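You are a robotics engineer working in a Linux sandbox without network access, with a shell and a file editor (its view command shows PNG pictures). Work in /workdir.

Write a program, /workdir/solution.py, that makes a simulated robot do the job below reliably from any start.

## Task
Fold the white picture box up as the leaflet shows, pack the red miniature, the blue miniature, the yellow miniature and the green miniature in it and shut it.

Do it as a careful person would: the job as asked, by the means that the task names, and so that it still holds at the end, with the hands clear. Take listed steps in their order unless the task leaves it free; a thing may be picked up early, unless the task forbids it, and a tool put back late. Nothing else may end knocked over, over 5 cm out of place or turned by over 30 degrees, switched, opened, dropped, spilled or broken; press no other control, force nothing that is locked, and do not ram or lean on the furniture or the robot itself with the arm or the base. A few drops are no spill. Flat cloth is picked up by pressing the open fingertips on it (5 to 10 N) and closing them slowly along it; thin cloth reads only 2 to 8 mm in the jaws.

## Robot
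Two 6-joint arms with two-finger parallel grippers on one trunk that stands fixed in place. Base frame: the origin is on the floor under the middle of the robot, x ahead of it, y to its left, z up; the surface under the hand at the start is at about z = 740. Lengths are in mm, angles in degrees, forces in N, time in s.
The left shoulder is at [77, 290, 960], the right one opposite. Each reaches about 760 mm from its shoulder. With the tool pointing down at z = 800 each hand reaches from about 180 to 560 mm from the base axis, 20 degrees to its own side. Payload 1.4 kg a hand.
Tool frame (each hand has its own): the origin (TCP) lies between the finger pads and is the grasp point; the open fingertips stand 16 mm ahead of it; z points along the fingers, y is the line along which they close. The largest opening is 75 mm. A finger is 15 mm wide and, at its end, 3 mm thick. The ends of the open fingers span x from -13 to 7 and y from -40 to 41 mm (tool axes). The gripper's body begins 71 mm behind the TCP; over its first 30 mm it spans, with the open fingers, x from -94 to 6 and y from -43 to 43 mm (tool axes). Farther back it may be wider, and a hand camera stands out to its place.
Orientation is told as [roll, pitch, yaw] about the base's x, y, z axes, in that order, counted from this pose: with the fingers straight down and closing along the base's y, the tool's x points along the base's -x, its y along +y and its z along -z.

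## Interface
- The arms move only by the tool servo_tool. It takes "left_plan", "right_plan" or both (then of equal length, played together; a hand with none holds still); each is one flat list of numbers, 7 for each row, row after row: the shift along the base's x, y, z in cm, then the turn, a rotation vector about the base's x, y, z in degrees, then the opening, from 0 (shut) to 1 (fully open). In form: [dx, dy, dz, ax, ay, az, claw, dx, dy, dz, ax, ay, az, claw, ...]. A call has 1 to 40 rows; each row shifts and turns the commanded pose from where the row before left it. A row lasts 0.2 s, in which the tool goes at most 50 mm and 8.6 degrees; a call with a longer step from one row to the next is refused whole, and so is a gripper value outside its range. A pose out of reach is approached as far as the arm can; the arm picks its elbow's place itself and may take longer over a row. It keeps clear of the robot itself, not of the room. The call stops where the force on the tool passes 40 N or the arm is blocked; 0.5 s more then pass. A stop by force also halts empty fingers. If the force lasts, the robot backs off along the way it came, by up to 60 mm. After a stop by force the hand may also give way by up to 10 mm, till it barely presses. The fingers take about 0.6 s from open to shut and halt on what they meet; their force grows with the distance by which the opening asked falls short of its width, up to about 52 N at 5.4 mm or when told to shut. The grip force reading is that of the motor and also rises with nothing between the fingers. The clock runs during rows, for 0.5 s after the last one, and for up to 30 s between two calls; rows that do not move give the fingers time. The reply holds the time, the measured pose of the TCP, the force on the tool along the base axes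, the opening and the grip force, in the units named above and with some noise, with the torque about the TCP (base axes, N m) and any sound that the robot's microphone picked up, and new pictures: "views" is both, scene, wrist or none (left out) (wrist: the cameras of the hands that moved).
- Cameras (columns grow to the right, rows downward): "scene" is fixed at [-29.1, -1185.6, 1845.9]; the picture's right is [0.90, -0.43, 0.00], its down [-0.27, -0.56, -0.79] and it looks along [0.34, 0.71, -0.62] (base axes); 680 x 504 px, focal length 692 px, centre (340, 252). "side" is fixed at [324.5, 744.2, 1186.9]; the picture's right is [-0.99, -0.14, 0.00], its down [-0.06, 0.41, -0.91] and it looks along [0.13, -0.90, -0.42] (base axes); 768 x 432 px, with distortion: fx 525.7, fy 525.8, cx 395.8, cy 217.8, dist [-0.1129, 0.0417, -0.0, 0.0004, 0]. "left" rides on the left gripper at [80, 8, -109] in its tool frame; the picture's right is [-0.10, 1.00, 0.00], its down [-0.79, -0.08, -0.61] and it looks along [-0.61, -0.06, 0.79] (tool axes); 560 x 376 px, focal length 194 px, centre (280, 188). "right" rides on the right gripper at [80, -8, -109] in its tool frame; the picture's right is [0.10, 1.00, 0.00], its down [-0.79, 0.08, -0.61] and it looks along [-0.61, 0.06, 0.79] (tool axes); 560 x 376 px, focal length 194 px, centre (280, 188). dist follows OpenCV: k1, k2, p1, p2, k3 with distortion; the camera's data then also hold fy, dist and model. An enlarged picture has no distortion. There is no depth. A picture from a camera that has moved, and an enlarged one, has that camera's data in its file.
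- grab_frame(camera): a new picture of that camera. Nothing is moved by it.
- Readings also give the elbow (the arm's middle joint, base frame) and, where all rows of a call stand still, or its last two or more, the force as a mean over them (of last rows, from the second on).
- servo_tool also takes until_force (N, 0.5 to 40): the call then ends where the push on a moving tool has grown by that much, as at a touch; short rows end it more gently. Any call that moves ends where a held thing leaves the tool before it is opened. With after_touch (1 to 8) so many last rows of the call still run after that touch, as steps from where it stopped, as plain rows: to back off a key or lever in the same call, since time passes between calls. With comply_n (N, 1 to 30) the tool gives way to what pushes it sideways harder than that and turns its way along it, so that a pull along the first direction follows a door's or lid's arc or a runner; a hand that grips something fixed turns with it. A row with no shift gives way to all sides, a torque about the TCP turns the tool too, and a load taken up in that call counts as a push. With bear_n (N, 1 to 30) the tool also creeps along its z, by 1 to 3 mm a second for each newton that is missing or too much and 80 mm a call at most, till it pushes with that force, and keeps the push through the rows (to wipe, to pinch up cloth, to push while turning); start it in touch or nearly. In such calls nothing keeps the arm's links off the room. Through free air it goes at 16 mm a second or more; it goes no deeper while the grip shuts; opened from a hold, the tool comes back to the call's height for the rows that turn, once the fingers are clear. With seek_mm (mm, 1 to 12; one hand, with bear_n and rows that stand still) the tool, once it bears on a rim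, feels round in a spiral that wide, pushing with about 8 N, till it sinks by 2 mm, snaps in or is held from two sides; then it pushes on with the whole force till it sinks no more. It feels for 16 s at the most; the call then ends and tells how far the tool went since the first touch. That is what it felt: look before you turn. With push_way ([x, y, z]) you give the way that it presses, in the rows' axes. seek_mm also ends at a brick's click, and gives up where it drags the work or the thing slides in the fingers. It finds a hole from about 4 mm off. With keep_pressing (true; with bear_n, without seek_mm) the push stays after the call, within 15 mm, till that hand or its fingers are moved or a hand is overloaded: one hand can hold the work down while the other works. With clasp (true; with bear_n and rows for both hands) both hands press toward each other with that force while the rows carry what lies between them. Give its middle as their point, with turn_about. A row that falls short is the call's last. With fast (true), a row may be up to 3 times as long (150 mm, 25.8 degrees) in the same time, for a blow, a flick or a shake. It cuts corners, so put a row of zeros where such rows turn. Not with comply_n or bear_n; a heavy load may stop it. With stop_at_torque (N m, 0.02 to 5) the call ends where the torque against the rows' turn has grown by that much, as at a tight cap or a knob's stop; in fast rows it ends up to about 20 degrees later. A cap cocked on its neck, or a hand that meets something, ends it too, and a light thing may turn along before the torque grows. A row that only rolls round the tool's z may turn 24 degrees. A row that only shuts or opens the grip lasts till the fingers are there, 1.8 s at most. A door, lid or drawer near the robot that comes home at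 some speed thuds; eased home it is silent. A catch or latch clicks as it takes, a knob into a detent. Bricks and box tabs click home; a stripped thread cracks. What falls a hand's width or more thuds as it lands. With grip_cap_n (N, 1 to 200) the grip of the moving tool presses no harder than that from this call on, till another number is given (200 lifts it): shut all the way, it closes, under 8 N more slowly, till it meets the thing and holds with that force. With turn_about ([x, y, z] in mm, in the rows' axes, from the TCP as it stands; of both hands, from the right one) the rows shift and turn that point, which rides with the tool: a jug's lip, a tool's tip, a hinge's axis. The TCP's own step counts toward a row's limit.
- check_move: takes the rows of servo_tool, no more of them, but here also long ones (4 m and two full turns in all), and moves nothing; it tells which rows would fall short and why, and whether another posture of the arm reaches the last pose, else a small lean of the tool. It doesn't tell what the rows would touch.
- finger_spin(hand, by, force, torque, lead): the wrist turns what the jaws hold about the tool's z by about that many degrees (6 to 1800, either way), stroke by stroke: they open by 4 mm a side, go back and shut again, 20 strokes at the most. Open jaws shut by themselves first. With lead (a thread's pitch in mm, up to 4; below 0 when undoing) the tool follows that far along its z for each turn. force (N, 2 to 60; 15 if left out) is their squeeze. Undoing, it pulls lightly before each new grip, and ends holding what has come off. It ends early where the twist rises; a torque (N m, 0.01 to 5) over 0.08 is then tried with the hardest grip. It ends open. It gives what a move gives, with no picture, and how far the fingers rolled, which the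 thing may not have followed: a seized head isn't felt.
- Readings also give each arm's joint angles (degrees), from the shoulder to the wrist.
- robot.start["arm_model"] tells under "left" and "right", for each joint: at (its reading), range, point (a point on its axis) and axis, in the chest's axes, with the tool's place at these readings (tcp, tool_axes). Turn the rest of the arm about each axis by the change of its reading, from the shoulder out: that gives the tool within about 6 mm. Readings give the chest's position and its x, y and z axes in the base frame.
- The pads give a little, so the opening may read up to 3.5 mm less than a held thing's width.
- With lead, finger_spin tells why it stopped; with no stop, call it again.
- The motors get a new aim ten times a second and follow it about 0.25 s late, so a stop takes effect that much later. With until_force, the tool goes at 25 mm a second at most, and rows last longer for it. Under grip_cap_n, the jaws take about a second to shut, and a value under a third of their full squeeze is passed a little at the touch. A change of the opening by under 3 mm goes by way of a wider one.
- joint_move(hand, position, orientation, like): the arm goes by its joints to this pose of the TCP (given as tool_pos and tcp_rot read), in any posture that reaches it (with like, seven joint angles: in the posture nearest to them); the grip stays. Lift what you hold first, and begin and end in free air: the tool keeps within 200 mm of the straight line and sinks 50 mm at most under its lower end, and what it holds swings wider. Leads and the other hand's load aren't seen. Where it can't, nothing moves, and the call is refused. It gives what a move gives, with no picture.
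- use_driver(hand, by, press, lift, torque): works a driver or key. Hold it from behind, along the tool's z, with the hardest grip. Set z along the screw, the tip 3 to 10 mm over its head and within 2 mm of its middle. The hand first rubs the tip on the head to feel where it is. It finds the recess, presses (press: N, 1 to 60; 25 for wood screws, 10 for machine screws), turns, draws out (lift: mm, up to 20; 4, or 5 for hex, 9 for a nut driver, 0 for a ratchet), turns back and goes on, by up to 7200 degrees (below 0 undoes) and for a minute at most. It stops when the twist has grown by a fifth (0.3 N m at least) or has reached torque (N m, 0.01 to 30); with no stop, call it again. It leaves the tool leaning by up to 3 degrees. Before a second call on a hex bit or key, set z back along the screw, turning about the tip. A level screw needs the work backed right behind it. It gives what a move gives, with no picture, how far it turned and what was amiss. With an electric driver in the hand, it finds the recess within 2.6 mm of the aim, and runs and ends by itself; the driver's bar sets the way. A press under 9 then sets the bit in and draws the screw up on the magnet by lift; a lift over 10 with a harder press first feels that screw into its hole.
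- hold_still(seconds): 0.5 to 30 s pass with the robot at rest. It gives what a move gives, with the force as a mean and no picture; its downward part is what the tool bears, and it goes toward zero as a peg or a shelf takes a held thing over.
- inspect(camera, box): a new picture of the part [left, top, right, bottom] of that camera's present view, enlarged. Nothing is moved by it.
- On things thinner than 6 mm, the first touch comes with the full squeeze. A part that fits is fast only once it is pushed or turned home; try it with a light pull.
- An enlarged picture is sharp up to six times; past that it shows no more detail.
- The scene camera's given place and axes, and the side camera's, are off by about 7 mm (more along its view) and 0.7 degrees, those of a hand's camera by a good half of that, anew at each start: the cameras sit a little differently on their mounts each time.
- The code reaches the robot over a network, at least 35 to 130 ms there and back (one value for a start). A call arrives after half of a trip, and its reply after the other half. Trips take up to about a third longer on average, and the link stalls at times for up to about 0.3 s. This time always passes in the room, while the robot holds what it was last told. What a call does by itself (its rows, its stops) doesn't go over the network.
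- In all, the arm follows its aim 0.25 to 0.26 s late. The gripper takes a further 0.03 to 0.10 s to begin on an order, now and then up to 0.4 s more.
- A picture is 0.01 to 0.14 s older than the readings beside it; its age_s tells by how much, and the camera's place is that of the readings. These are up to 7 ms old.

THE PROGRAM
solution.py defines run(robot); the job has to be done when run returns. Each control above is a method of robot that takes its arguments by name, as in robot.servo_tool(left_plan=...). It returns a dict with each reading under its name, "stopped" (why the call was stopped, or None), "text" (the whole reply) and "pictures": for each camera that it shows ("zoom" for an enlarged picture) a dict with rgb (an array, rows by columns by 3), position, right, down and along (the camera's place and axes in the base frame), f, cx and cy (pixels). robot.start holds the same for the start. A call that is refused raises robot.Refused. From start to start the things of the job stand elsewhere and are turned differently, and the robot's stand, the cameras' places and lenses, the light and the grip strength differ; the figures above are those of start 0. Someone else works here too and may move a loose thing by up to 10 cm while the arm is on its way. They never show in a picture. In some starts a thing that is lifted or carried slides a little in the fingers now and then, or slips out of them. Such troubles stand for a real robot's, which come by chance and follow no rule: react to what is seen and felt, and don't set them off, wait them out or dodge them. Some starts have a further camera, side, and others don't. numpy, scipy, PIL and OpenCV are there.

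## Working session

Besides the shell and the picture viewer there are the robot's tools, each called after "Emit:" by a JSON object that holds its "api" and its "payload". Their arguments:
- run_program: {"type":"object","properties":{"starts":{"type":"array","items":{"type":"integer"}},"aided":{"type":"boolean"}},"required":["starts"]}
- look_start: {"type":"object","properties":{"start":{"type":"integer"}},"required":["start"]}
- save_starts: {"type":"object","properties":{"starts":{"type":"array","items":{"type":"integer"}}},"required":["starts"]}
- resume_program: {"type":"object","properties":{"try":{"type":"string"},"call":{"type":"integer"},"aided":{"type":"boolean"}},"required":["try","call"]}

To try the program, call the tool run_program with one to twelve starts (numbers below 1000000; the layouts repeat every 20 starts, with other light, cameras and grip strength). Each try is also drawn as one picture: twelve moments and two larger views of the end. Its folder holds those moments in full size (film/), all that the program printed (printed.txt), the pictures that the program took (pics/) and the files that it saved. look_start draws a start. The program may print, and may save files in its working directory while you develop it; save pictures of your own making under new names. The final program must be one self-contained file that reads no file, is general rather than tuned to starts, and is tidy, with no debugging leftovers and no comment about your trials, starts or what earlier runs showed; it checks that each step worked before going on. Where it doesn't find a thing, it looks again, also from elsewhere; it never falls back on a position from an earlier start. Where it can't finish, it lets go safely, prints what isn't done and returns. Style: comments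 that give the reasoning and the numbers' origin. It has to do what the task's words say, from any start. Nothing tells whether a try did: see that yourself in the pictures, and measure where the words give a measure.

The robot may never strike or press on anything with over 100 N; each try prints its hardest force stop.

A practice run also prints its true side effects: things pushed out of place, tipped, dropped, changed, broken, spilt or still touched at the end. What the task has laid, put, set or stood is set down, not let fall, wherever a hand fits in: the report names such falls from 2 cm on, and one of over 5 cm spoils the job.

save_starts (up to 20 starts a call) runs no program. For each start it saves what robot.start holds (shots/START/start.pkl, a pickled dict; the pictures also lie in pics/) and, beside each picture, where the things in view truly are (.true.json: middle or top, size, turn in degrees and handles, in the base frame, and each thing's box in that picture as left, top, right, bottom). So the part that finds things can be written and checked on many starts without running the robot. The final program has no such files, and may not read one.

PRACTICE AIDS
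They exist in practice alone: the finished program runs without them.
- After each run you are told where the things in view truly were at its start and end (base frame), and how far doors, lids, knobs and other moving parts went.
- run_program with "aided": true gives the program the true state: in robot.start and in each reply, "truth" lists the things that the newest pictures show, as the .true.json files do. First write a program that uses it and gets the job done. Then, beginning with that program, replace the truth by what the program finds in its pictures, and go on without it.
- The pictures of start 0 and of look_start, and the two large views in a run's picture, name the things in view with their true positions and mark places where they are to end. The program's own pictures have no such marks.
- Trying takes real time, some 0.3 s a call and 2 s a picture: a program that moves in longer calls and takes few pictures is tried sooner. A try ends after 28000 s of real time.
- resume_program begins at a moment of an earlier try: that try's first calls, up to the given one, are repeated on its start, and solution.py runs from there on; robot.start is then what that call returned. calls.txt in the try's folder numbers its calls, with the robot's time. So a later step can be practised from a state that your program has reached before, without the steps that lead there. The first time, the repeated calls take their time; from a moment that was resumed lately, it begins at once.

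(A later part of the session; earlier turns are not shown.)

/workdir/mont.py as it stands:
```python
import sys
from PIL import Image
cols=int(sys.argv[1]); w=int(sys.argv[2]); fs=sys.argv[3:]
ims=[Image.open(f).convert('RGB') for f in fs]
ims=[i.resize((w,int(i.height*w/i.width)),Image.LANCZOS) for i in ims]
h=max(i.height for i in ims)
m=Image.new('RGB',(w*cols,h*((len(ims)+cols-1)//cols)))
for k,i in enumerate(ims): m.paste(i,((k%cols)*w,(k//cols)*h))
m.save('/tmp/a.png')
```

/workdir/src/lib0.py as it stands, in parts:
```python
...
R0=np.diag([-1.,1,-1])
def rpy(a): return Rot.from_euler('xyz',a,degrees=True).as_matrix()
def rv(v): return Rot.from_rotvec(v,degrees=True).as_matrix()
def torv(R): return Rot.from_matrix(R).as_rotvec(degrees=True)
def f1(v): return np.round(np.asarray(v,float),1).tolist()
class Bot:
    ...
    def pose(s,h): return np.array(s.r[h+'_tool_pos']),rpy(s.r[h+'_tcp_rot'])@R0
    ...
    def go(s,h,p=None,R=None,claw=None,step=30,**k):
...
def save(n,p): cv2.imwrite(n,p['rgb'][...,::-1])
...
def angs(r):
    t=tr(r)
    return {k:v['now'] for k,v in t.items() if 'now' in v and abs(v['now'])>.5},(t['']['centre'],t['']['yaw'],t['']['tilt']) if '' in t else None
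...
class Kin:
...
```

```bash
cd /workdir; cat > /tmp/r.py <<'EOF'
exec(open('src/lib0.py').read())
am,log=pickle.load(open('runs/007_start0/z.pkl','rb'))
K={h:Kin({'arm_model':am},h) for h in('left','right')}
np.set_printoptions(precision=1,suppress=True,linewidth=200)
last=None
for hh in ('left','right'):
 for h,p,R,r in log[:50]:
    if h!=hh: continue
    pm=np.array(r[h+'_tool_pos']);Rm=rpy(r[h+'_tcp_rot'])@R0
    if last is not None: print(h[0],p,'step',p-last,'err',pm-p,torv(Rm@R.T),r[h+'_force'])
    last=p
EOF
python3 /tmp/r.py
```

```text
l [421.7 216.  873.6] step [12.5 -1.5 16.4] err [-11.6  -3.9   1.8] [ 0.3 -0.9 -0.6] [-6.3, 0.0, -0.4]
l [420.9 218.7 874.7] step [-0.8  2.7  1.1] err [-10.6  -5.2   1.1] [-0.  -0.2 -0.4] [-2.6, -0.8, 0.4]
l [417.1 236.2 898.2] step [-3.8 17.5 23.5] err [-12.1  -5.6  -1.4] [-0.7  0.1 -0.2] [-6.0, -1.5, -1.4]
l [414.8 234.9 897.3] step [-2.4 -1.3 -0.9] err [-10.3  -4.    0.2] [-0.1 -0.5  0. ] [-2.4, -0.6, -1.1]
l [413.2 241.3 852. ] step [ -1.5   6.4 -45.3] err [-10.2  -1.7   4.9] [-0.8 -0.5  0.7] [-10.3, 1.6, -0.2]
l [400.1 225.9 859.6] step [-13.1 -15.3   7.6] err [-6.1  2.4  1.5] [-1.2 -1.6  0.5] [-10.0, 2.8, 0.2]
l [402.1 218.9 843.5] step [  1.9  -7.  -16.1] err [-9.   1.2  3.7] [-0.4 -1.4 -0.1] [-5.8, 1.3, 1.2]
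l [402.9 217.7 843.7] step [ 0.8 -1.2  0.2] err [-8.7  0.9  2.5] [-0.7 -1.4 -0. ] [-1.1, -0.4, 0.2]
l [403.  214.9 843.4] step [ 0.2 -2.9 -0.3] err [-6.6  2.1  1.2] [-0.5 -1.5 -0. ] [3.9, -0.1, 0.4]
l [412.8 245.1 848.5] step [ 9.8 30.2  5. ] err [-6.8  1.1 -2.1] [ 0.7 -0.5 -0.4] [4.6, -1.9, -0.6]
l [412.6 243.5 850.6] step [-0.2 -1.6  2.2] err [-7.   0.7 -3.6] [ 0.7 -0.8 -0. ] [4.3, -0.4, -2.1]
l [418.7 239.9 844.3] step [ 6.2 -3.6 -6.4] err [-8.3  0.5  1.8] [ 0.9 -1.9 -0.1] [-4.9, 1.7, -0.4]
l [420.6 243.  843.5] step [ 1.9  3.1 -0.8] err [-10.4   1.    0.1] [ 0.9 -1.1 -0.1] [-2.6, 0.0, 0.2]
l [419.6 245.8 844.2] step [-1.   2.8  0.7] err [-6.3 -0.6 -0.9] [ 1.1 -1.2  0.1] [5.2, -3.0, -0.5]
l [333.8 210.7 839.8] step [-85.9 -35.1  -4.5] err [-6.9  0.2 -0.4] [ 0.7 -0.9  0.3] [2.8, -0.4, 0.5]
l [338.4 209.1 840.9] step [ 4.6 -1.6  1.2] err [-11.5   1.9  -1.4] [ 0.8 -1.1  0.4] [-3.0, 1.0, -0.7]
l [337.4 211.8 842.9] step [-1.   2.7  2. ] err [-10.   -0.1  -3.3] [ 0.9 -0.9  0.7] [-1.1, -0.9, -1.1]
l [332.6 196.3 837.2] step [ -4.8 -15.5  -5.7] err [-6.2  0.7  2.9] [ 0.  -1.7  0.2] [0.3, 0.3, 1.1]
l [333.  196.2 839.3] step [ 0.4 -0.1  2.1] err [-7.3  0.4  0.8] [ 0.3 -1.8  0.2] [-1.7, 1.6, 0.5]
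l [320.3 178.8 830. ] step [-12.7 -17.4  -9.3] err [-8.3  1.4  0.2] [-0.7 -1.5  0.7] [-3.1, 3.2, -0.2]
l [320.  179.3 821.1] step [-0.3  0.4 -8.9] err [-9.1  0.2  1.6] [-0.2 -1.5  0. ] [0.1, -0.1, -0.4]
l [318.7 180.7 818.7] step [-1.3  1.5 -2.3] err [-5.9 -1.5  3.6] [-0.  -2.1 -0.2] [-1.6, -0.6, 0.4]
l [326.4 187.4 773.5] step [  7.6   6.7 -45.3] err [-5.4 -1.5  4.8] [-0.7 -2.  -0.2] [0.1, -0.9, 2.1]
l [331.5 188.3 769.5] step [ 5.2  0.9 -4. ] err [-7.5 -1.6  3.7] [-0.4 -1.5 -0.4] [1.0, 0.2, 1.2]
r [ 414.7 -162.4  832. ] step [  83.1 -350.7   62.6] err [-1.1  3.4 -4.3] [ 0.1  0.8 -0.1] [4.4, 2.7, -0.5]
r [ 413.6 -168.6  828.4] step [-1.1 -6.2 -3.7] err [-2.3  3.5 -4.1] [ 0.3  1.1 -0. ] [3.7, 1.3, -0.9]
r [ 404.6 -179.7  822.9] step [ -8.9 -11.1  -5.5] err [-1.1  3.6 -2.4] [ 0.2  0.7 -0.1] [5.3, 3.2, -2.2]
r [ 407.6 -182.2  825.9] step [ 3.  -2.5  3. ] err [-5.5  0.3 -6.2] [-0.5  1.  -0.3] [-0.4, 0.5, -2.5]
r [ 407.6 -180.9  823.3] step [-0.   1.3 -2.6] err [-5.2 -0.5 -3.6] [-0.6  0.8 -0.2] [-2.4, -0.7, -1.1]
r [ 353.8 -210.6  840. ] step [-53.8 -29.8  16.6] err [-1.5  0.4 -3.6] [-0.4  0.6  0.7] [3.6, -0.7, 0.7]
r [ 358.4 -210.4  850. ] step [ 4.7  0.2 10. ] err [-5.3  0.3 -7. ] [-0.6  0.8  0.5] [-0.6, -0.1, -1.7]
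r [ 355.  -191.5  844.8] step [-3.4 18.9 -5.2] err [-1.1 -0.7 -0.2] [ 0.2 -0.1 -0.1] [-3.8, -1.0, -0.7]
r [ 342.1 -181.   829.4] step [-12.9  10.5 -15.4] err [-1.   0.5 -1.4] [0.2 0.6 0.3] [5.0, -0.6, -0.8]
r [ 344.9 -179.6  831.1] step [2.8 1.5 1.7] err [-4.1 -0.7 -3.8] [-0.2  0.3 -0.1] [-3.9, -1.0, -1.0]
r [ 399.7 -227.2  858. ] step [ 54.8 -47.6  26.9] err [-1.3 -0.6 -1.1] [ 0.2 -0.2 -0.9] [-4.0, -2.1, -0.2]
r [ 404.8 -222.7  862.6] step [5.1 4.5 4.6] err [-1.8 -1.1 -1.5] [-0.4 -0.1  0.4] [-2.0, -1.2, -0.2]
r [ 404.8 -230.1  864.1] step [-0.1 -7.4  1.5] err [-0.8  2.2 -5.3] [-0.2  0.6  0.9] [5.6, 1.6, -0.3]
r [ 401.8 -226.8  866. ] step [-3.   3.3  1.8] err [-1.2 -0.6 -4.3] [-0.3  0.3  0.4] [-1.9, 0.0, -1.4]
r [ 400.8 -232.1  869. ] step [-1.  -5.2  3.1] err [-0.5  2.2 -5.6] [-0.2  0.6 -0. ] [-0.2, -0.1, -0.4]
r [ 402.9 -130.8  868.6] step [  2.1 101.3  -0.4] err [ 0.3 -1.2 -4. ] [-0.1  0.4  0.1] [7.5, 0.1, -1.2]
r [ 401.9 -130.4  866. ] step [-1.   0.3 -2.6] err [ 0.6 -1.4 -2. ] [ 0.1 -0.1  0.1] [0.8, -0.1, 0.7]
r [ 397.6 -115.1  865.7] step [-4.3 15.3 -0.4] err [-1.8 -1.9 -3.6] [0.2 0.2 0. ] [-1.2, -1.1, -0.7]
r [ 394.6 -112.7  868.8] step [-2.9  2.4  3.2] err [-0.4 -1.  -5.8] [-0.   0.4  0.3] [5.5, 1.7, -1.7]
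r [ 415.7 -110.3  864.3] step [21.1  2.4 -4.6] err [-1.9  0.2  1.5] [-0.5 -0.5  0.5] [-4.8, -0.4, 0.4]
r [ 358.  -225.6  841.3] step [ -57.7 -115.3  -23. ] err [ 4.2  0.6 -2. ] [-0.6 -0.7 -0.4] [2.2, -0.3, 0.1]
r [ 353.9 -211.8  846.5] step [-4.1 13.8  5.2] err [ 0.3 -1.7 -3.4] [0.1 0.4 0.1] [5.1, -1.3, -1.4]
r [ 351.2 -218.2  811.2] step [ -2.6  -6.4 -35.2] err [1.5 1.6 2.5] [ 0.1 -0.7  0.8] [2.9, 0.6, 0.0]
r [ 354.  -219.6  812.7] step [ 2.8 -1.5  1.5] err [-2.   1.3 -0.4] [ 0.5 -0.3 -0.1] [-3.7, 0.7, 1.7]
r [ 354.3 -217.6  811.4] step [ 0.3  2.1 -1.3] err [-1.2 -0.9 -0.9] [ 0.1 -0.7  0.1] [-5.3, -1.3, 0.0]
```

```bash
cd /workdir; head -c 300 runs/007_start0/printed.txt; echo; cat > src/e.py <<'EOF'
def run(robot):
    b=Bot(robot)
    def wig(h):
        p=b.cmd[h][0].copy(); sh=b.show; b.show=lambda h:None; E=[]
        for d in ([20,20,20],[-20,-20,-20]):
            b.go(h,p+d);b.go(h,p); E.append(b.pose(h)[0]-p)
        b.show=sh; print('  offset',h,f1(np.mean(E,0)),'band',f1((E[0]-E[1])/2))
    wig('left');wig('right')
    b.go('left',[520,280,880]); wig('left')
    b.go('left',[400,280,880]); wig('left')
    b.go('left',[520,280,880]); b.go('right',[400,-280,880]); b.go('left',[400,280,880]); wig('left')
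    b.go('left',[520,280,880]); robot.check_move(left_plan=[1,0,0,0,0,0,1]); b.go('left',[400,280,880]); wig('left')
    b.go('left',[520,280,880]); robot.grab_frame(camera='left'); b.go('left',[400,280,880]); wig('left')
    b.go('left',[400,280,880],rv([0,-30,0])@R0); wig('left')
    b.go('left',[400,280,880],R0); wig('left')
    b.go('left',[400,280,780],R0); wig('left')
    b.go('left',[400,280,880],R0,claw=0); wig('left')
    b.go('left',[400,280,730],R0,claw=0); b.go('left'); b.go('left',[400,280,880]); wig('left')
EOF
cat src/lib0.py src/e.py > solution.py
```

```text
left 2.4 pos [516.7, 226.2, 877.7] err [-13.9, -5.4, 1.7] [0.2, 0.7, -0.2] F [3.6, -1.4, 0.5] op 0.0 None
(155, 50, 0) [0.0, 15.0, 7.0] left hand would fall short: row 1 (row 1: joint 4 at its end (1 is at the shoulder); short by 147.0 mm and 14.0 degrees; no clear posture reaches the last pose from
```

Emit:
{"api": "run_program", "payload": {"starts": [0], "aided": true}}

```text
start 0: the program ran to its end; ended at 70 s after 66 calls; force stops 1, the hardest at 40 N; side effects: none; picture: runs/008_start0/film.png
truly, at the start (base frame, mm): white picture box middle [405.0, 65.0, 741.0], turned -173.0 degrees; red miniature middle [628.0, -98.0, 754.0], turned 94.0 degrees; white picture box inside top [406.0, 64.0, 743.0], turned -173.0 degrees; blue miniature middle [626.0, -16.0, 754.0], turned 89.0 degrees; yellow miniature middle [624.0, 66.0, 754.0], turned 92.0 degrees; green miniature middle [622.0, 148.0, 754.0], turned 88.0 degrees; white picture box right front ear middle [281.0, 168.0, 741.0], turned to 0.0 degrees (shut 90.0, open 0.0); white picture box right side middle [295.0, 52.0, 741.0], turned to 0.0 degrees (shut 90.0, open 0.0); white picture box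 front wall middle [391.0, 181.0, 741.0], turned to -0.0 degrees (shut 90.0, open 0.0); white picture box wall top middle [388.0, 204.0, 741.0], turned to 0.0 degrees (shut 90.0, open 0.0); white picture box inner wall middle [386.0, 226.0, 741.0], turned to 0.0 degrees (shut 90.0, open 0.0); white picture box right back ear middle [310.0, -63.0, 741.0], turned to 0.0 degrees (shut 90.0, open 0.0); white picture box right lid wing middle [332.0, -175.0, 741.0], turned to 0.0 degrees (shut 90.0, open 0.0); white picture box back wall middle [420.0, -50.0, 741.0], turned to -0.0 degrees (shut 90.0, open 0.0); white picture box left front ear middle [501.0, 196.0, 741.0], turned to 0.0 degrees (shut 90.0, open 0.0); white picture box left side middle [516.0, 79.0, 741.0], turned to 0.0 degrees (shut 90.0, open 0.0)
truly, at the end (base frame, mm): white picture box middle [405.0, 65.0, 742.0], turned -173.0 degrees; red miniature middle [628.0, -98.0, 754.0], turned 94.0 degrees; white picture box inside top [406.0, 63.0, 743.0], turned -173.0 degrees; blue miniature middle [626.0, -16.0, 754.0], turned 89.0 degrees; yellow miniature middle [624.0, 66.0, 754.0], turned 92.0 degrees; green miniature middle [622.0, 148.0, 754.0], turned 88.0 degrees; white picture box lid flap middle [446.0, -266.0, 741.0], turned to -0.0 degrees (shut 90.0, open 0.0); white picture box inner wall middle [386.0, 225.0, 742.0], turned to 0.2 degrees (shut 90.0, open 0.0); white picture box wall top middle [388.0, 203.0, 742.0], turned to -0.1 degrees (shut 90.0, open 0.0); white picture box front wall middle [391.0, 181.0, 742.0], turned to -0.0 degrees (shut 90.0, open 0.0); white picture box right lid wing middle [332.0, -176.0, 741.0], turned to 0.0 degrees (shut 90.0, open 0.0); white picture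 box lid middle [433.0, -160.0, 741.0], turned to 0.0 degrees (shut 90.0, open 0.0); white picture box left front ear middle [501.0, 195.0, 742.0], turned to -0.0 degrees (shut 90.0, open 0.0); white picture box right front ear middle [281.0, 168.0, 742.0], turned to 0.0 degrees (shut 90.0, open 0.0); white picture box left lid wing middle [535.0, -151.0, 741.0], turned to -0.0 degrees (shut 90.0, open 0.0); white picture box back wall middle [420.0, -50.0, 742.0], turned to 0.0 degrees (shut 90.0, open 0.0)
truly, parts that move: white picture box right front ear turns from 90 (shut) to 0 (open) degrees: 0 at the start, 0 to 0 on the way, 0 at the end; white picture box right side turns from 90 (shut) to 0 (open) degrees: 0 at the start, 0 to 0 on the way, 0 at the end; white picture box front wall turns from 90 (shut) to 0 (open) degrees: -0 at the start, -0 to -0 on the way, -0 at the end; white picture box wall top turns from 90 (shut) to 0 (open) degrees: 0 at the start, -0.1 to 0 on the way, -0.1 at the end; white picture box inner wall turns from 90 (shut) to 0 (open) degrees: 0 at the start, 0 to 0.2 on the way, 0.2 at the end; white picture box right back ear turns from 90 (shut) to 0 (open) degrees: 0 at the start, 0 to 0 on the way, 0 at the end; white picture box right lid wing turns from 90 (shut) to 0 (open) degrees: 0 at the start, 0 to 0 on the way, 0 at the end; white picture box back wall turns from 90 (shut) to 0 (open) degrees: -0 at the start, -0 to -0 on the way, 0 at the end
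os [515.7, 278.0, 881.5] err [-4.3, -2.0, 1.5] [0.3, 0.5, 0.1] F [-7.9, -0.3, -1.0] op 75.0 None
  offset left [-17.7, -16.1, -15.6] band [2.1, 1.6, -3.6]
left 15.3 pos [384.1, 264.9, 860.9] err [-15.9, -15.1, -19.1] [0.2, -0.0, -0.0] F [5.5, -0.4, 0.8] op 75.0 None
  offset left [-18.7, -15.8, -18.7] band [0.9, 1.9, -1.2]
left 20.5 pos [501.8, 261.0, 869.3] err [-18.2, -19.0, -10.7] [0.1, -1.1, 0.1] F [-10.3, 0.2, -1.3] op 75.0 None
right 22.9 pos [396.7, -278.9, 881.5] err [-3.3, 1.1, 1.5] [-0.4, 0.1, 0.0] F [-5.2, 1.2, -0.5] op 75.0 None
left 24.3 pos [384.2, 265.8, 860.5] err [-15.8, -14.2, -19.5] [0.2, -0.0, -0.0] F [5.4, 0.3, 0.3] op 75.0 None
  offset left [-18.8, -16.4, -18.4] band [1.3, 1.4, -2.0]
left 29.5 pos [501.2, 261.5, 869.5] err [-18.8, -18.5, -10.5] [0.1, -1.1, 0.0] F [-9.7, -0.6, -0.7] op 75.0 None
left 30.9 pos [385.1, 266.2, 860.6] err [-14.9, -13.8, -19.4] [0.2, -0.0, -0.0] F [5.5, -0.3, 0.2] op 75.0 None
  offset left [-19.1, -15.8, -18.5] band [0.8, 1.9, -1.8]
left 36.2 pos [502.1, 261.3, 869.0] err [-17.9, -18.7, -11.0] [0.1, -1.1, 0.0] F [-12.7, 0.3, -1.4] op 75.0 None
left 37.6 pos [384.5, 265.2, 861.0] err [-15.5, -14.8, -19.0] [0.2, -0.0, -0.0] F [5.7, 0.5, 0.6] op 75.0 None
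  offset left [-19.1, -15.7, -18.8] band [0.4, 2.2, -1.7]
left 42.9 pos [383.0, 263.7, 862.5] err [-17.0, -16.3, -17.5] [-0.2, 0.5, -0.2] F [4.5, 0.4, 0.9] op 75.0 None
  offset left [-19.3, -17.1, -18.3] band [0.6, 0.9, 0.7]
left 48.1 pos [379.1, 262.3, 863.8] err [-20.9, -17.7, -16.2] [0.5, -0.6, 0.0] F [-6.8, -0.6, 0.0] op 75.0 None
  offset left [-18.2, -16.2, -18.1] band [0.8, 1.9, -1.8]
left 53.3 pos [385.0, 261.4, 767.9] err [-15.0, -18.6, -12.1] [0.3, -1.1, 0.0] F [-1.6, 0.4, 2.4] op 75.0 None
  offset left [-17.8, -15.8, -14.0] band [2.2, 1.5, 0.8]
left 58.5 pos [377.5, 262.9, 855.9] err [-22.5, -17.1, -24.1] [0.3, 0.7, -0.1] F [-1.5, -0.6, -3.0] op 0.0 None
  offset left [-19.2, -16.0, -19.1] band [1.7, 1.9, -1.6]
left 64.0 pos [385.3, 261.3, 756.1] err [-14.7, -18.7, 26.1] [0.2, -0.8, -0.1] F [-0.2, 0.9, 0.3] op 0.0 stopped in row 5 (left hand): the force on the tool passed its limit at 40 N (the readings are from after the stop); the commanded pose is now the measured one
left 64.8 pos [385.3, 261.3, 756.1] err [-14.7, -18.7, 26.1] [0.2, -0.8, -0.1] F [0.1, -0.4, 0.7] op 0.0 None
left 66.3 pos [384.3, 260.6, 898.1] err [-15.7, -19.4, 18.1] [0.2, -0.2, -0.2] F [3.1, -0.2, -1.0] op 0.0 None
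  offset left [-14.4, -17.8, 25.1] band [1.6, 1.9, -2.1]
```

```bash
cd /workdir; head -8 runs/008_start0/printed.txt; head -24 runs/008_start0/calls.txt; head -5 runs/007_start0/calls.txt
```

```text
  offset left [-0.6, 0.8, -2.6] band [2.1, 1.0, 1.1]
  offset right [0.8, 0.2, -0.3] band [1.8, 1.2, 0.3]
left 10.3 pos [515.7, 278.0, 881.5] err [-4.3, -2.0, 1.5] [0.3, 0.5, 0.1] F [-7.9, -0.3, -1.0] op 75.0 None
  offset left [-17.7, -16.1, -15.6] band [2.1, 1.6, -3.6]
left 15.3 pos [384.1, 264.9, 860.9] err [-15.9, -15.1, -19.1] [0.2, -0.0, -0.0] F [5.5, -0.4, 0.8] op 75.0 None
  offset left [-18.7, -15.8, -18.7] band [0.9, 1.9, -1.2]
left 20.5 pos [501.8, 261.0, 869.3] err [-18.2, -19.0, -10.7] [0.1, -1.1, 0.1] F [-10.3, 0.2, -1.3] op 75.0 None
right 22.9 pos [396.7, -278.9, 881.5] err [-3.3, 1.1, 1.5] [-0.4, 0.1, 0.0] F [-5.2, 1.2, -0.5] op 75.0 None
1 1.0 s servo_tool
2 2.0 s servo_tool
3 2.9 s servo_tool
4 3.9 s servo_tool
5 4.8 s servo_tool
6 5.8 s servo_tool
7 6.8 s servo_tool
8 7.7 s servo_tool
9 10.3 s servo_tool
10 11.1 s servo_tool
11 12.0 s servo_tool
12 13.0 s servo_tool
13 13.9 s servo_tool
14 15.3 s servo_tool
15 16.3 s servo_tool
16 17.2 s servo_tool
17 18.2 s servo_tool
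18 19.2 s servo_tool
19 20.5 s servo_tool
20 22.9 s servo_tool
21 24.3 s servo_tool
22 25.2 s servo_tool
23 26.2 s servo_tool
24 27.1 s servo_tool
1 2.4 s servo_tool
2 2.4 s check_move
3 5.0 s servo_tool
4 5.0 s check_move
5 5.1 s check_move
```

```bash
cd /workdir
cat > /tmp/r.py <<'EOF'
import pickle,numpy as np,cv2
tiles=[]
for s in range(20):
    d=pickle.load(open(f'shots/{s}/start.pkl','rb')); p=d['pictures']['scene']
    S=.42
    Y,X=np.meshgrid(np.arange(500,-600,-1/S),np.arange(850,50,-1/S))
    P=np.stack([X,Y,0*X+741],-1)-p['position']; z=P@p['along']
    w=cv2.remap(p['rgb'],((P@p['right'])/z*p['f']+p['cx']).astype('f4'),((P@p['down'])/z*p['f']+p['cy']).astype('f4'),cv2.INTER_LINEAR)
    for x in range(100,850,100):
        cv2.putText(w,str(x),(0,int((850-x)*S)+4),0,.35,(255,255,0))
        for y in range(-500,500,100): cv2.circle(w,(int((500-y)*S),int((850-x)*S)),2 if y==0 else 1,(255,0,0),-1)
    cv2.putText(w,str(s),(400,25),0,.9,(255,255,0),2)
    tiles.append(w)
cv2.imwrite('/tmp/a.png',np.vstack([np.hstack(tiles[i*4:i*4+4]) for i in range(5)])[...,::-1])
EOF
python3 /tmp/r.py
```

```text
(no output)
```

View /tmp/a.png

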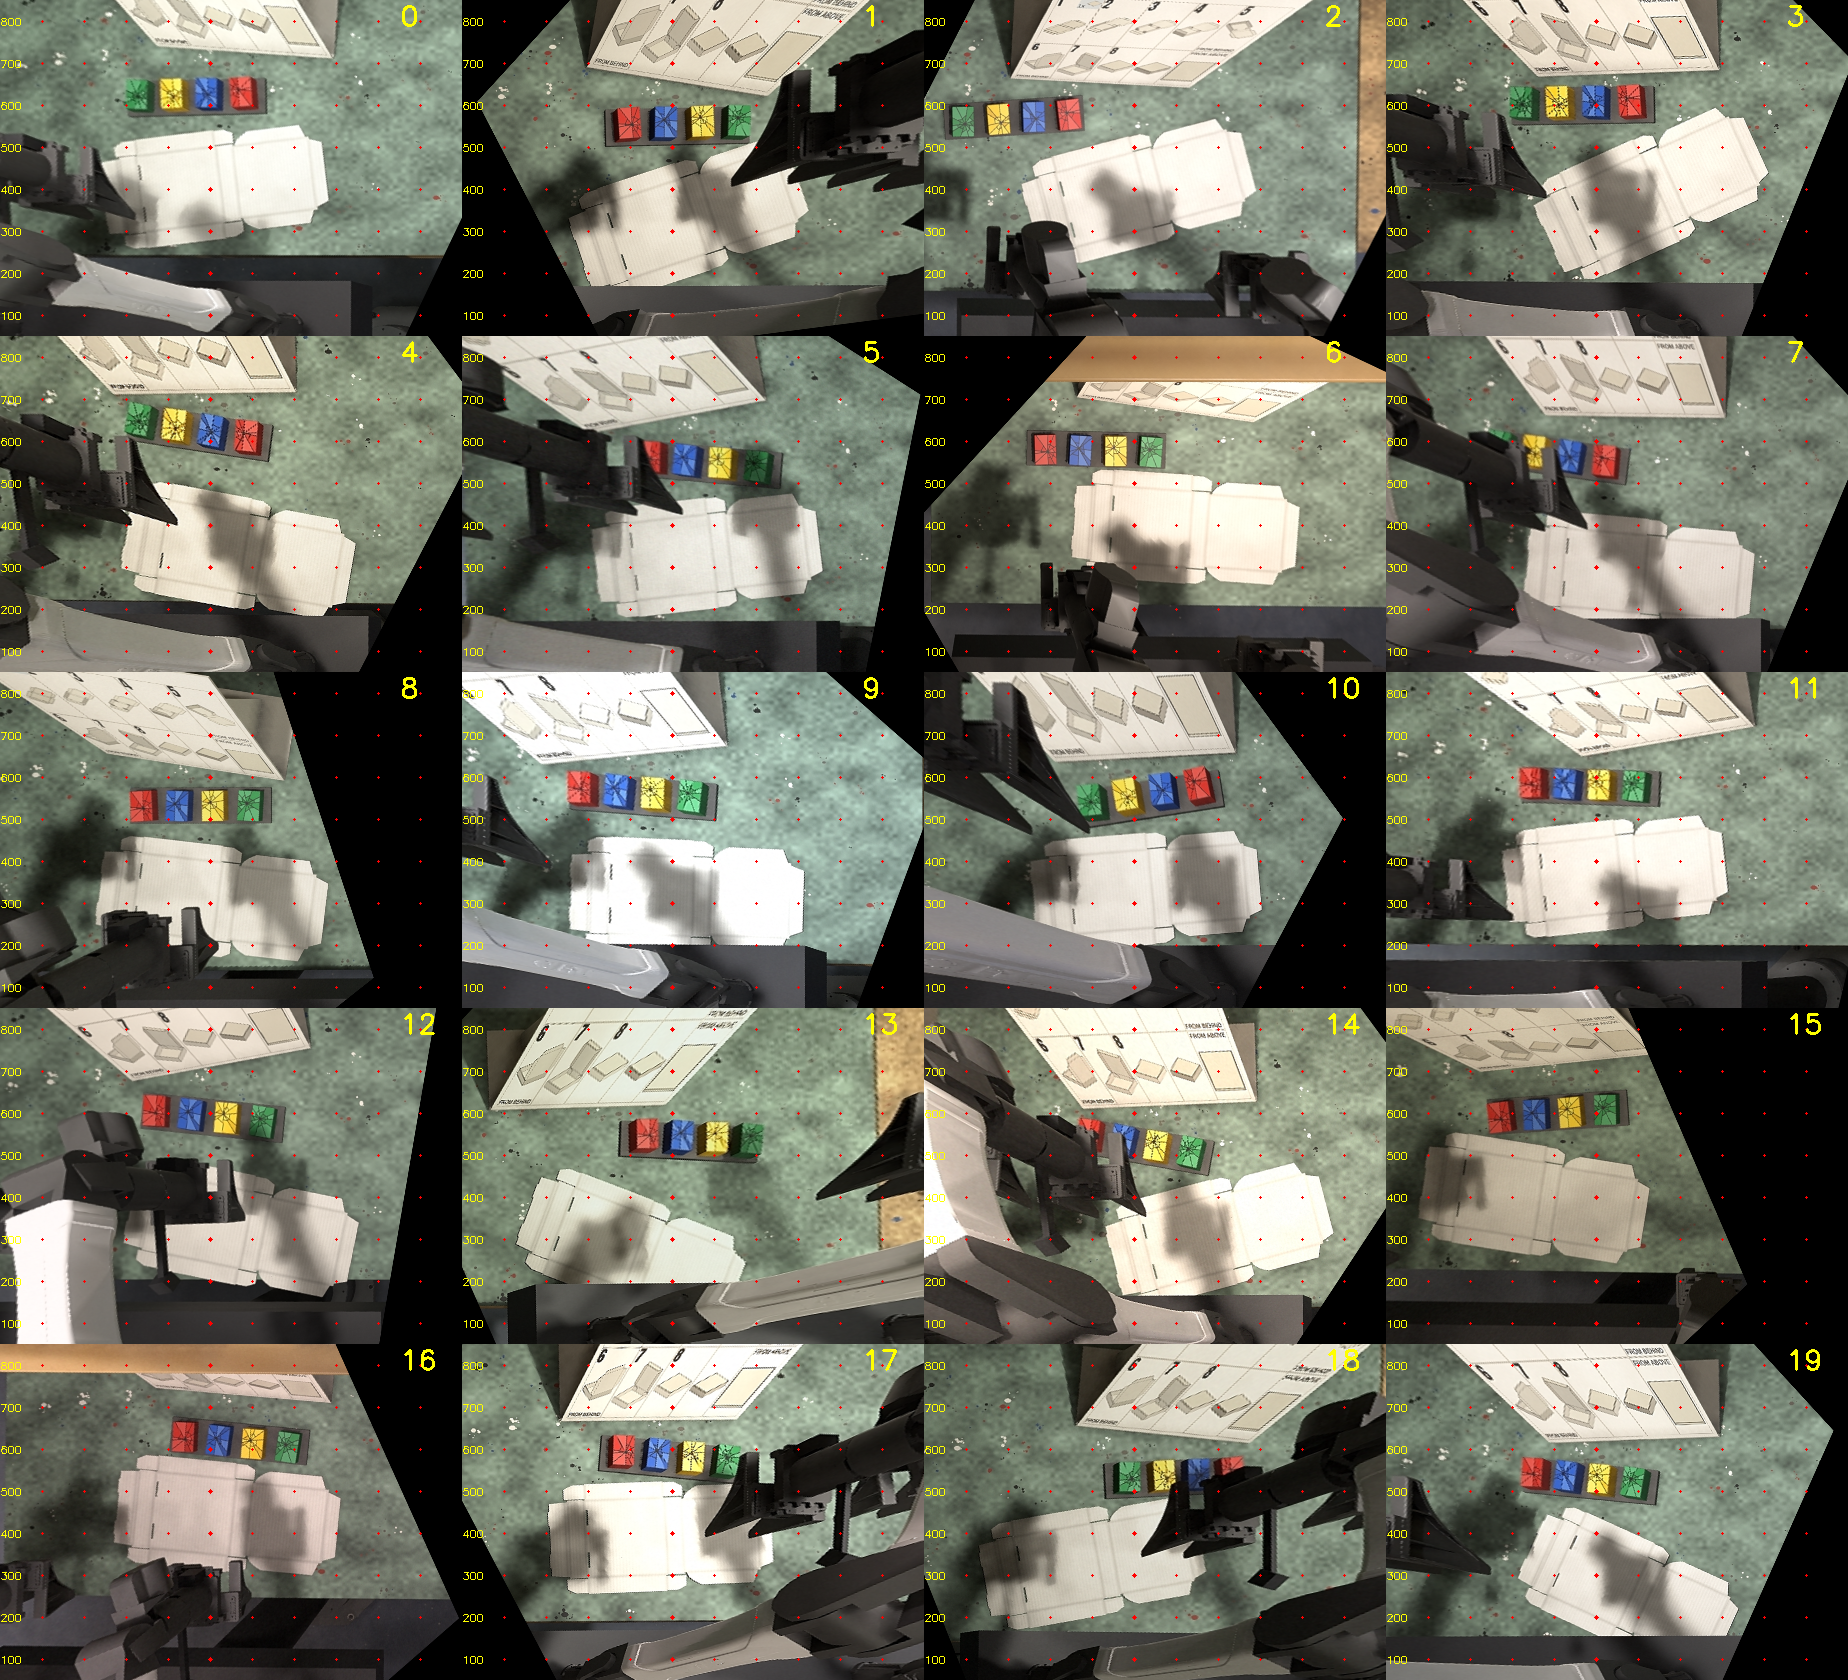

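```bash
cd /workdir
cat > src/e.py <<'EOF'
def run(robot):
    b=Bot(robot)
    B=rv([0,0,6]); o=np.array([312,2,740.])
    W=lambda x,y,z:o+B@[x,y,z]
    def show(h):
        p,R=b.pose(h); c,Rc=b.cmd[h]
        print(h[0],'cmd',f1(B.T@(c+Rc@[0,0,16]-o)),'tip',f1(B.T@(p+R@[0,0,16]-o)),'F',b.r[h+'_force'],b.r['stopped'] or '')
    b.show=show
    def tip(h,x,y,z,R,**k): return b.go(h,W(x,y,z)-R@[0,0,16],R,**k)
    Rr=B@rv([25,0,0])@R0; Rl=B@R0
    tip('right',20,-60,100,Rr,claw=0)
    tip('left',155,50,100,Rl,claw=0)
    tip('right',20,-60,15,Rr); tip('right',20,-60,-30,Rr,step=5)
    tip('left',155,50,15,Rl); tip('left',155,50,-10,Rl,step=5)
    def look(n):
        r=robot.inspect(camera='left',box=[200,110,360,220]); save(n+'.png',r['pictures']['zoom']); print(angs(r))
    look('a0')
    tip('left',125,50,-5,Rl,step=5); look('a1')
    for i,(x,z) in enumerate([(124,3),(124,10),(123,16),(120,22),(115,28),(108,34),(100,36),(85,34),(70,30)]):
        tip('left',x,50,z,Rl,step=4); look(f'a{i+2}')
    tip('left',140,50,30,Rl,step=10); look('b0')
    print(b.r['text'])
EOF
cat src/lib0.py src/e.py > solution.py
```

```text
(no output)
```

Emit:
{"api": "run_program", "payload": {"starts": [5], "aided": true}}

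```text
start 5: the program ran to its end; ended at 26 s after 29 calls; force stops 0; side effects: flat box is still touched; picture: runs/009_start5/film.png
truly, at the start (base frame, mm): white picture box middle [312.0, 2.0, 741.0], turned -174.0 degrees; red miniature middle [540.0, 29.0, 754.0], turned -92.0 degrees; white picture box inside top [312.0, 1.0, 743.0], turned -174.0 degrees; blue miniature middle [533.0, -53.0, 754.0], turned -97.0 degrees; yellow miniature middle [526.0, -135.0, 754.0], turned -94.0 degrees; green miniature middle [519.0, -216.0, 754.0], turned -98.0 degrees; white picture box front wall middle [299.0, 118.0, 741.0], turned to -0.0 degrees (shut 90.0, open 0.0); white picture box lid middle [336.0, -224.0, 741.0], turned to 0.0 degrees (shut 90.0, open 0.0); white picture box wall top middle [297.0, 141.0, 741.0], turned to 0.0 degrees (shut 90.0, open 0.0); white picture box inner wall middle [294.0, 163.0, 741.0], turned to 0.0 degrees (shut 90.0, open 0.0); white picture box left lid wing middle [438.0, -215.0, 741.0], turned to 0.0 degrees (shut 90.0, open 0.0); white picture box left front ear middle [409.0, 131.0, 741.0], turned to 0.0 degrees (shut 90.0, open 0.0); white picture box lid flap middle [348.0, -330.0, 741.0], turned to 0.0 degrees (shut 90.0, open 0.0); white picture box back wall middle [324.0, -113.0, 741.0], turned to -0.0 degrees (shut 90.0, open 0.0); white picture box right lid wing middle [235.0, -237.0, 741.0], turned to 0.0 degrees (shut 90.0, open 0.0); white picture box right front ear middle [189.0, 107.0, 741.0], turned to 0.0 degrees (shut 90.0, open 0.0)
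truly, at the end (base frame, mm): white picture box middle [311.0, 8.0, 741.0], turned -173.0 degrees; red miniature middle [540.0, 29.0, 754.0], turned -92.0 degrees; white picture box inside top [312.0, 6.0, 743.0], turned -173.0 degrees; blue miniature middle [533.0, -53.0, 754.0], turned -97.0 degrees; yellow miniature middle [526.0, -135.0, 754.0], turned -94.0 degrees; green miniature middle [519.0, -216.0, 754.0], turned -98.0 degrees; white picture box back wall middle [325.0, -108.0, 742.0], turned to 0.2 degrees (shut 90.0, open 0.0); white picture box left side middle [422.0, 21.0, 742.0], turned to 1.5 degrees (shut 90.0, open 0.0); white picture box left front ear middle [408.0, 137.0, 742.0], turned to 0.0 degrees (shut 90.0, open 0.0); white picture box left back ear middle [435.0, -94.0, 742.0], turned to 0.2 degrees (shut 90.0, open 0.0); white picture box right back ear middle [215.0, -120.0, 742.0], turned to 0.3 degrees (shut 90.0, open 0.0); white picture box lid middle [337.0, -218.0, 742.0], turned to -0.2 degrees (shut 90.0, open 0.0); white picture box right side middle [201.0, -5.0, 742.0], turned to 0.2 degrees (shut 90.0, open 0.0); white picture box front wall middle [298.0, 123.0, 742.0], turned to 0.1 degrees (shut 90.0, open 0.0); white picture box wall top middle [296.0, 146.0, 742.0], turned to -0.0 degrees (shut 90.0, open 0.0); white picture box left lid wing middle [439.0, -209.0, 742.0], turned to 0.0 degrees (shut 90.0, open 0.0)
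truly, parts that move: white picture box front wall turns from 90 (shut) to 0 (open) degrees: -0 at the start, -0 to 0.1 on the way, 0.1 at the end; white picture box lid turns from 90 (shut) to 0 (open) degrees: 0 at the start, -0.2 to 0 on the way, -0.2 at the end; white picture box wall top turns from 90 (shut) to 0 (open) degrees: 0 at the start, 0 to 0 on the way, -0 at the end; white picture box inner wall turns from 90 (shut) to 0 (open) degrees: 0 at the start, 0 to 0 on the way, -0 at the end; white picture box left lid wing turns from 90 (shut) to 0 (open) degrees: 0 at the start, 0 to 0 on the way, 0 at the end; white picture box left front ear turns from 90 (shut) to 0 (open) degrees: 0 at the start, 0 to 0 on the way, 0 at the end; white picture box lid flap turns from 90 (shut) to 0 (open) degrees: 0 at the start, 0 to 0 on the way, 0 at the end; white picture box back wall turns from 90 (shut) to 0 (open) degrees: -0 at the start, -0 to 0.2 on the way, 0.2 at the end
-61.9, 104.7] F [-1.8, -1.4, 1.9] 
l cmd [155.0, 50.0, 100.0] tip [153.8, 49.2, 102.6] F [-8.6, 5.0, -1.4] 
r cmd [20.0, -60.0, 15.0] tip [24.8, -60.9, 20.4] F [2.0, 0.3, 1.9] 
r cmd [20.0, -60.0, -30.0] tip [24.3, -58.1, 1.2] F [-0.2, -7.3, 18.3] 
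l cmd [155.0, 50.0, 15.0] tip [157.5, 47.6, 24.3] F [1.0, -0.7, 1.0] 
l cmd [155.0, 50.0, -10.0] tip [158.4, 47.2, 0.7] F [5.4, -3.0, 3.0] 
({}, ([312.0, 6.0, 741.0], -174.0, 0))
l cmd [125.0, 50.0, -5.0] tip [148.7, 45.3, 2.2] F [10.7, -3.3, 0.8] 
({}, ([312.0, 6.0, 741.0], -174.0, 0))
l cmd [124.0, 50.0, 3.0] tip [135.4, 48.9, 1.9] F [5.8, -2.5, -0.5] 
({}, ([312.0, 6.0, 741.0], -174.0, 0))
l cmd [124.0, 50.0, 10.0] tip [135.2, 49.1, 2.5] F [7.0, -1.2, -3.6] 
({}, ([312.0, 6.0, 741.0], -174.0, 0))
l cmd [123.0, 50.0, 16.0] tip [126.6, 52.9, 9.2] F [7.4, -4.4, -2.3] 
({'left side': 1.5}, ([311.0, 7.0, 741.0], -173.0, 0))
l cmd [120.0, 50.0, 22.0] tip [122.9, 53.4, 15.5] F [5.5, -3.6, -1.3] 
({'left side': 1.5}, ([311.0, 7.0, 741.0], -173.0, 0))
l cmd [115.0, 50.0, 28.0] tip [117.5, 53.2, 22.1] F [4.7, -2.1, -2.0] 
({'left side': 1.5}, ([311.0, 7.0, 741.0], -173.0, 0))
l cmd [108.0, 50.0, 34.0] tip [110.3, 53.2, 28.4] F [7.9, -3.9, -2.3] 
({'left side': 1.5}, ([311.0, 7.0, 741.0], -173.0, 0))
l cmd [100.0, 50.0, 36.0] tip [100.5, 54.9, 30.9] F [5.5, -2.4, -0.4] 
({'left side': 1.5}, ([311.0, 7.0, 741.0], -173.0, 0))
l cmd [85.0, 50.0, 34.0] tip [85.8, 54.8, 29.6] F [5.1, -1.1, -1.1] 
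({'left side': 1.5}, ([311.0, 8.0, 741.0], -173.0, 0))
l cmd [70.0, 50.0, 30.0] tip [71.0, 55.0, 25.6] F [6.2, -4.3, -2.1] 
({'left side': 1.5}, ([311.0, 8.0, 741.0], -173.0, 0))
l cmd [140.0, 50.0, 30.0] tip [139.9, 49.9, 33.1] F [-5.7, 1.5, 0.3] 
({'left side': 1.5}, ([311.0, 8.0, 741.0], -173.0, 0))
time: 26.0
left_tool_pos: [445.7, 66.2, 789.1]
left_tcp_rot: [0.2, -0.8, 6.2]
left_force: [-5.7, 1.5, 0.3]
left_wrist_torque: [0.0, -0.08, 0.07]
left_opening: 0.0
left_grasp_force: 39.6
left_joint angles: [28.3, 57.4, 0.0, 63.0, 59.0, 90.6, 34.5]
left_elbow: [273.9, 185.0, 1102.0]
right_tool_pos: [343.2, -58.0, 755.3]
right_tcp_rot: [28.4, 0.9, 5.4]
right_force: [-2.6, -6.7, 16.3]
right_wrist_torque: [-0.09, 0.04, 0.01]
right_opening: 0.0
right_grasp_force: 44.1
right_joint angles: [26.5, 40.8, 0.0, 110.4, 18.6, 63.3, 23.7]
right_elbow: [232.0, -213.9, 1159.9]
left joints allow a turn about the tool's z of: [160.0, -80.0]
chest position: [-0.2, -0.1, 959.9]
chest axes: [[1.0, 0.0, 0.0002], [0.0, 1.0, 0.0001], [-0.0002, -0.0001, 1.0]]
```

```bash
cd /workdir; d=$(ls -d runs/* | tail -1); cat $d/printed.txt | head -40; python3 mont.py 4 450 $d/a?.png $d/a10.png $d/b0.png
```

```text
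r cmd [20.0, -60.0, 100.0] tip [23.8, -61.9, 104.7] F [-1.8, -1.4, 1.9] 
l cmd [155.0, 50.0, 100.0] tip [153.8, 49.2, 102.6] F [-8.6, 5.0, -1.4] 
r cmd [20.0, -60.0, 15.0] tip [24.8, -60.9, 20.4] F [2.0, 0.3, 1.9] 
r cmd [20.0, -60.0, -30.0] tip [24.3, -58.1, 1.2] F [-0.2, -7.3, 18.3] 
l cmd [155.0, 50.0, 15.0] tip [157.5, 47.6, 24.3] F [1.0, -0.7, 1.0] 
l cmd [155.0, 50.0, -10.0] tip [158.4, 47.2, 0.7] F [5.4, -3.0, 3.0] 
({}, ([312.0, 6.0, 741.0], -174.0, 0))
l cmd [125.0, 50.0, -5.0] tip [148.7, 45.3, 2.2] F [10.7, -3.3, 0.8] 
({}, ([312.0, 6.0, 741.0], -174.0, 0))
l cmd [124.0, 50.0, 3.0] tip [135.4, 48.9, 1.9] F [5.8, -2.5, -0.5] 
({}, ([312.0, 6.0, 741.0], -174.0, 0))
l cmd [124.0, 50.0, 10.0] tip [135.2, 49.1, 2.5] F [7.0, -1.2, -3.6] 
({}, ([312.0, 6.0, 741.0], -174.0, 0))
l cmd [123.0, 50.0, 16.0] tip [126.6, 52.9, 9.2] F [7.4, -4.4, -2.3] 
({'left side': 1.5}, ([311.0, 7.0, 741.0], -173.0, 0))
l cmd [120.0, 50.0, 22.0] tip [122.9, 53.4, 15.5] F [5.5, -3.6, -1.3] 
({'left side': 1.5}, ([311.0, 7.0, 741.0], -173.0, 0))
l cmd [115.0, 50.0, 28.0] tip [117.5, 53.2, 22.1] F [4.7, -2.1, -2.0] 
({'left side': 1.5}, ([311.0, 7.0, 741.0], -173.0, 0))
l cmd [108.0, 50.0, 34.0] tip [110.3, 53.2, 28.4] F [7.9, -3.9, -2.3] 
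({'left side': 1.5}, ([311.0, 7.0, 741.0], -173.0, 0))
l cmd [100.0, 50.0, 36.0] tip [100.5, 54.9, 30.9] F [5.5, -2.4, -0.4] 
({'left side': 1.5}, ([311.0, 7.0, 741.0], -173.0, 0))
l cmd [85.0, 50.0, 34.0] tip [85.8, 54.8, 29.6] F [5.1, -1.1, -1.1] 
({'left side': 1.5}, ([311.0, 8.0, 741.0], -173.0, 0))
l cmd [70.0, 50.0, 30.0] tip [71.0, 55.0, 25.6] F [6.2, -4.3, -2.1] 
({'left side': 1.5}, ([311.0, 8.0, 741.0], -173.0, 0))
l cmd [140.0, 50.0, 30.0] tip [139.9, 49.9, 33.1] F [-5.7, 1.5, 0.3] 
({'left side': 1.5}, ([311.0, 8.0, 741.0], -173.0, 0))
time: 26.0
left_tool_pos: [445.7, 66.2, 789.1]
left_tcp_rot: [0.2, -0.8, 6.2]
left_force: [-5.7, 1.5, 0.3]
left_wrist_torque: [0.0, -0.08, 0.07]
left_opening: 0.0
left_grasp_force: 39.6
left_joint angles: [28.3, 57.4, 0.0, 63.0, 59.0, 90.6, 34.5]
left_elbow: [273.9, 185.0, 1102.0]
right_tool_pos: [343.2, -58.0, 755.3]
right_tcp_rot: [28.4, 0.9, 5.4]
```

View /tmp/a.png

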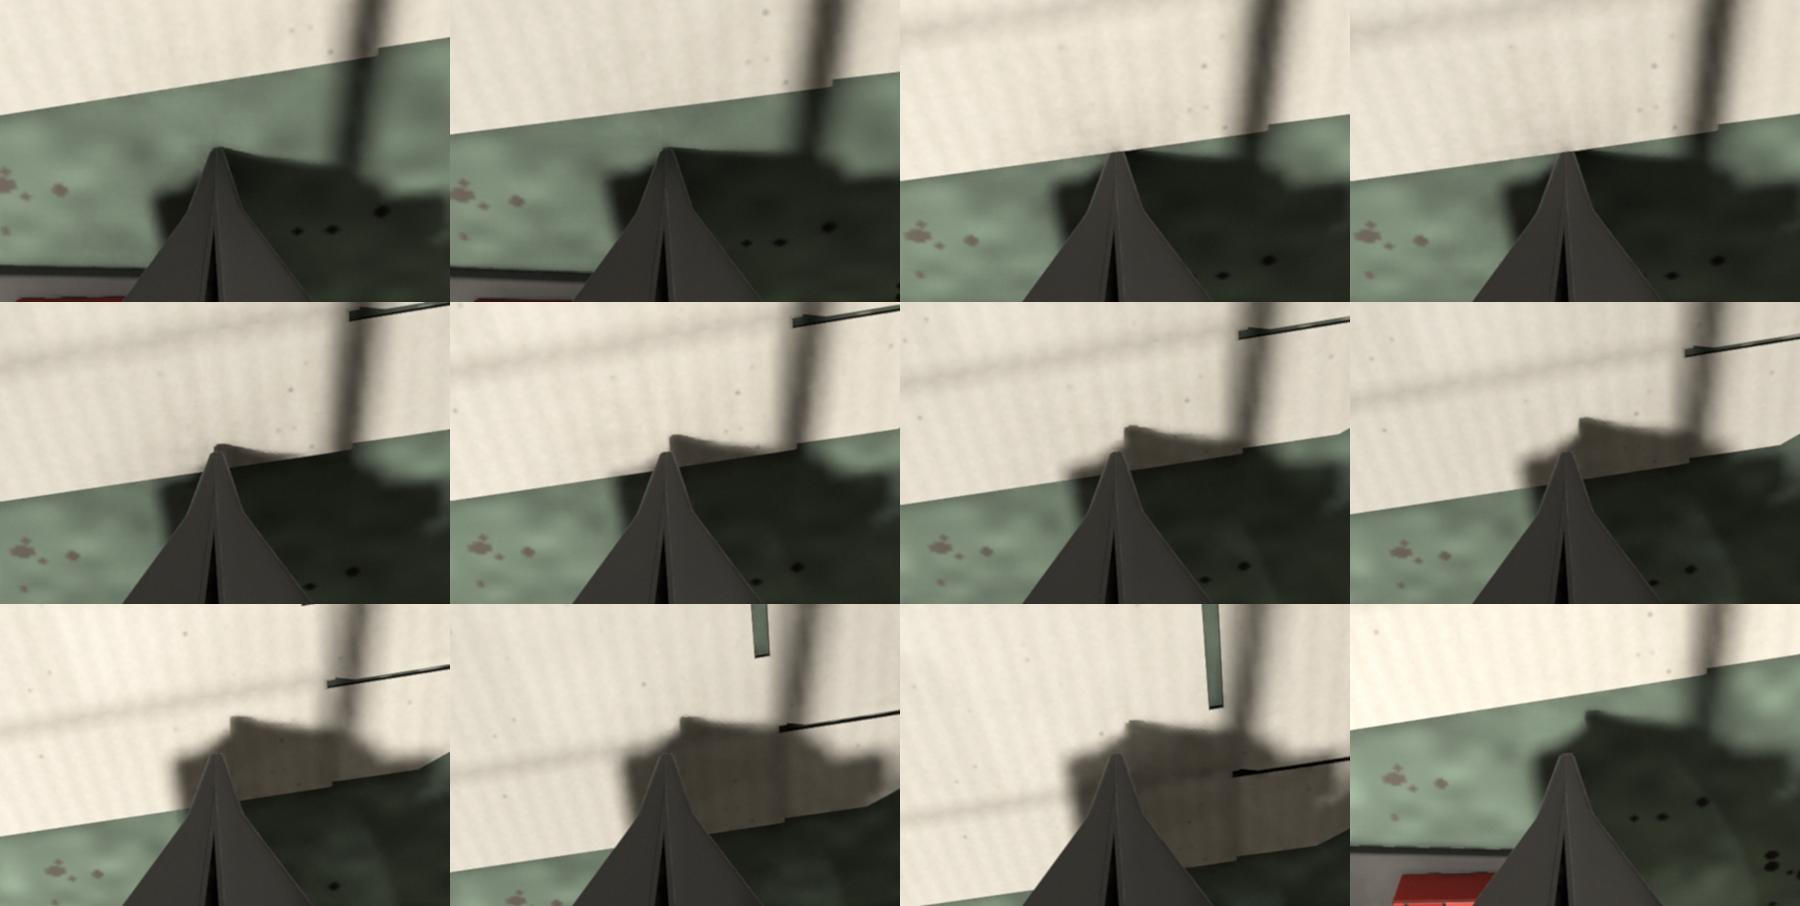

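```bash
cd /workdir; cat > src/e.py <<'EOF'
def run(robot):
    b=Bot(robot)
    B=rv([0,0,6]); o=np.array([312,2,740.])
    W=lambda x,y,z:o+B@[x,y,z]
    T={'left':[0,38.5,16],'right':[0,0,16]}
    def show(h):
        p,R=b.pose(h); c,Rc=b.cmd[h]
        print(h[0],'cmd',f1(B.T@(c+Rc@T[h]-o)),'tip',f1(B.T@(p+R@T[h]-o)),'F',b.r[h+'_force'],b.r['stopped'] or '')
    b.show=show
    def tip(h,x,y,z,R,**k): return b.go(h,W(x,y,z)-R@T[h],R,**k)
    Rr=B@rv([10,0,0])@R0
    tip('right',20,0,100,Rr,claw=0)
    tip('right',20,0,15,Rr); tip('right',20,0,-35,Rr,step=5)
    def look(n):
        r=robot.inspect(camera='left',box=[260,110,420,220]); save(n+'.png',r['pictures']['zoom']); print('   ',angs(r))
    for k,(t,X,Y) in enumerate([(25,-108,143.5),(45,108,143.5),(62,0,179)]):
        Rl=B@rv([-t,0,0])@R0
        tip('left',X,Y+20,60,Rl)
        tip('left',X,Y+20,15,Rl); tip('left',X,Y+20,-10,Rl,step=5)
        tip('left',X,Y-18,-6,Rl,step=3); look(f'a{k}0')
        tip('left',X,Y-18,12,Rl,step=2); look(f'a{k}1')
        tip('left',X,Y-22,25,Rl,step=2); look(f'a{k}2')
        tip('left',X,Y+30,25,Rl,step=10); look(f'a{k}3')
EOF
cat src/lib0.py src/e.py > solution.py
```

```text
(no output)
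```

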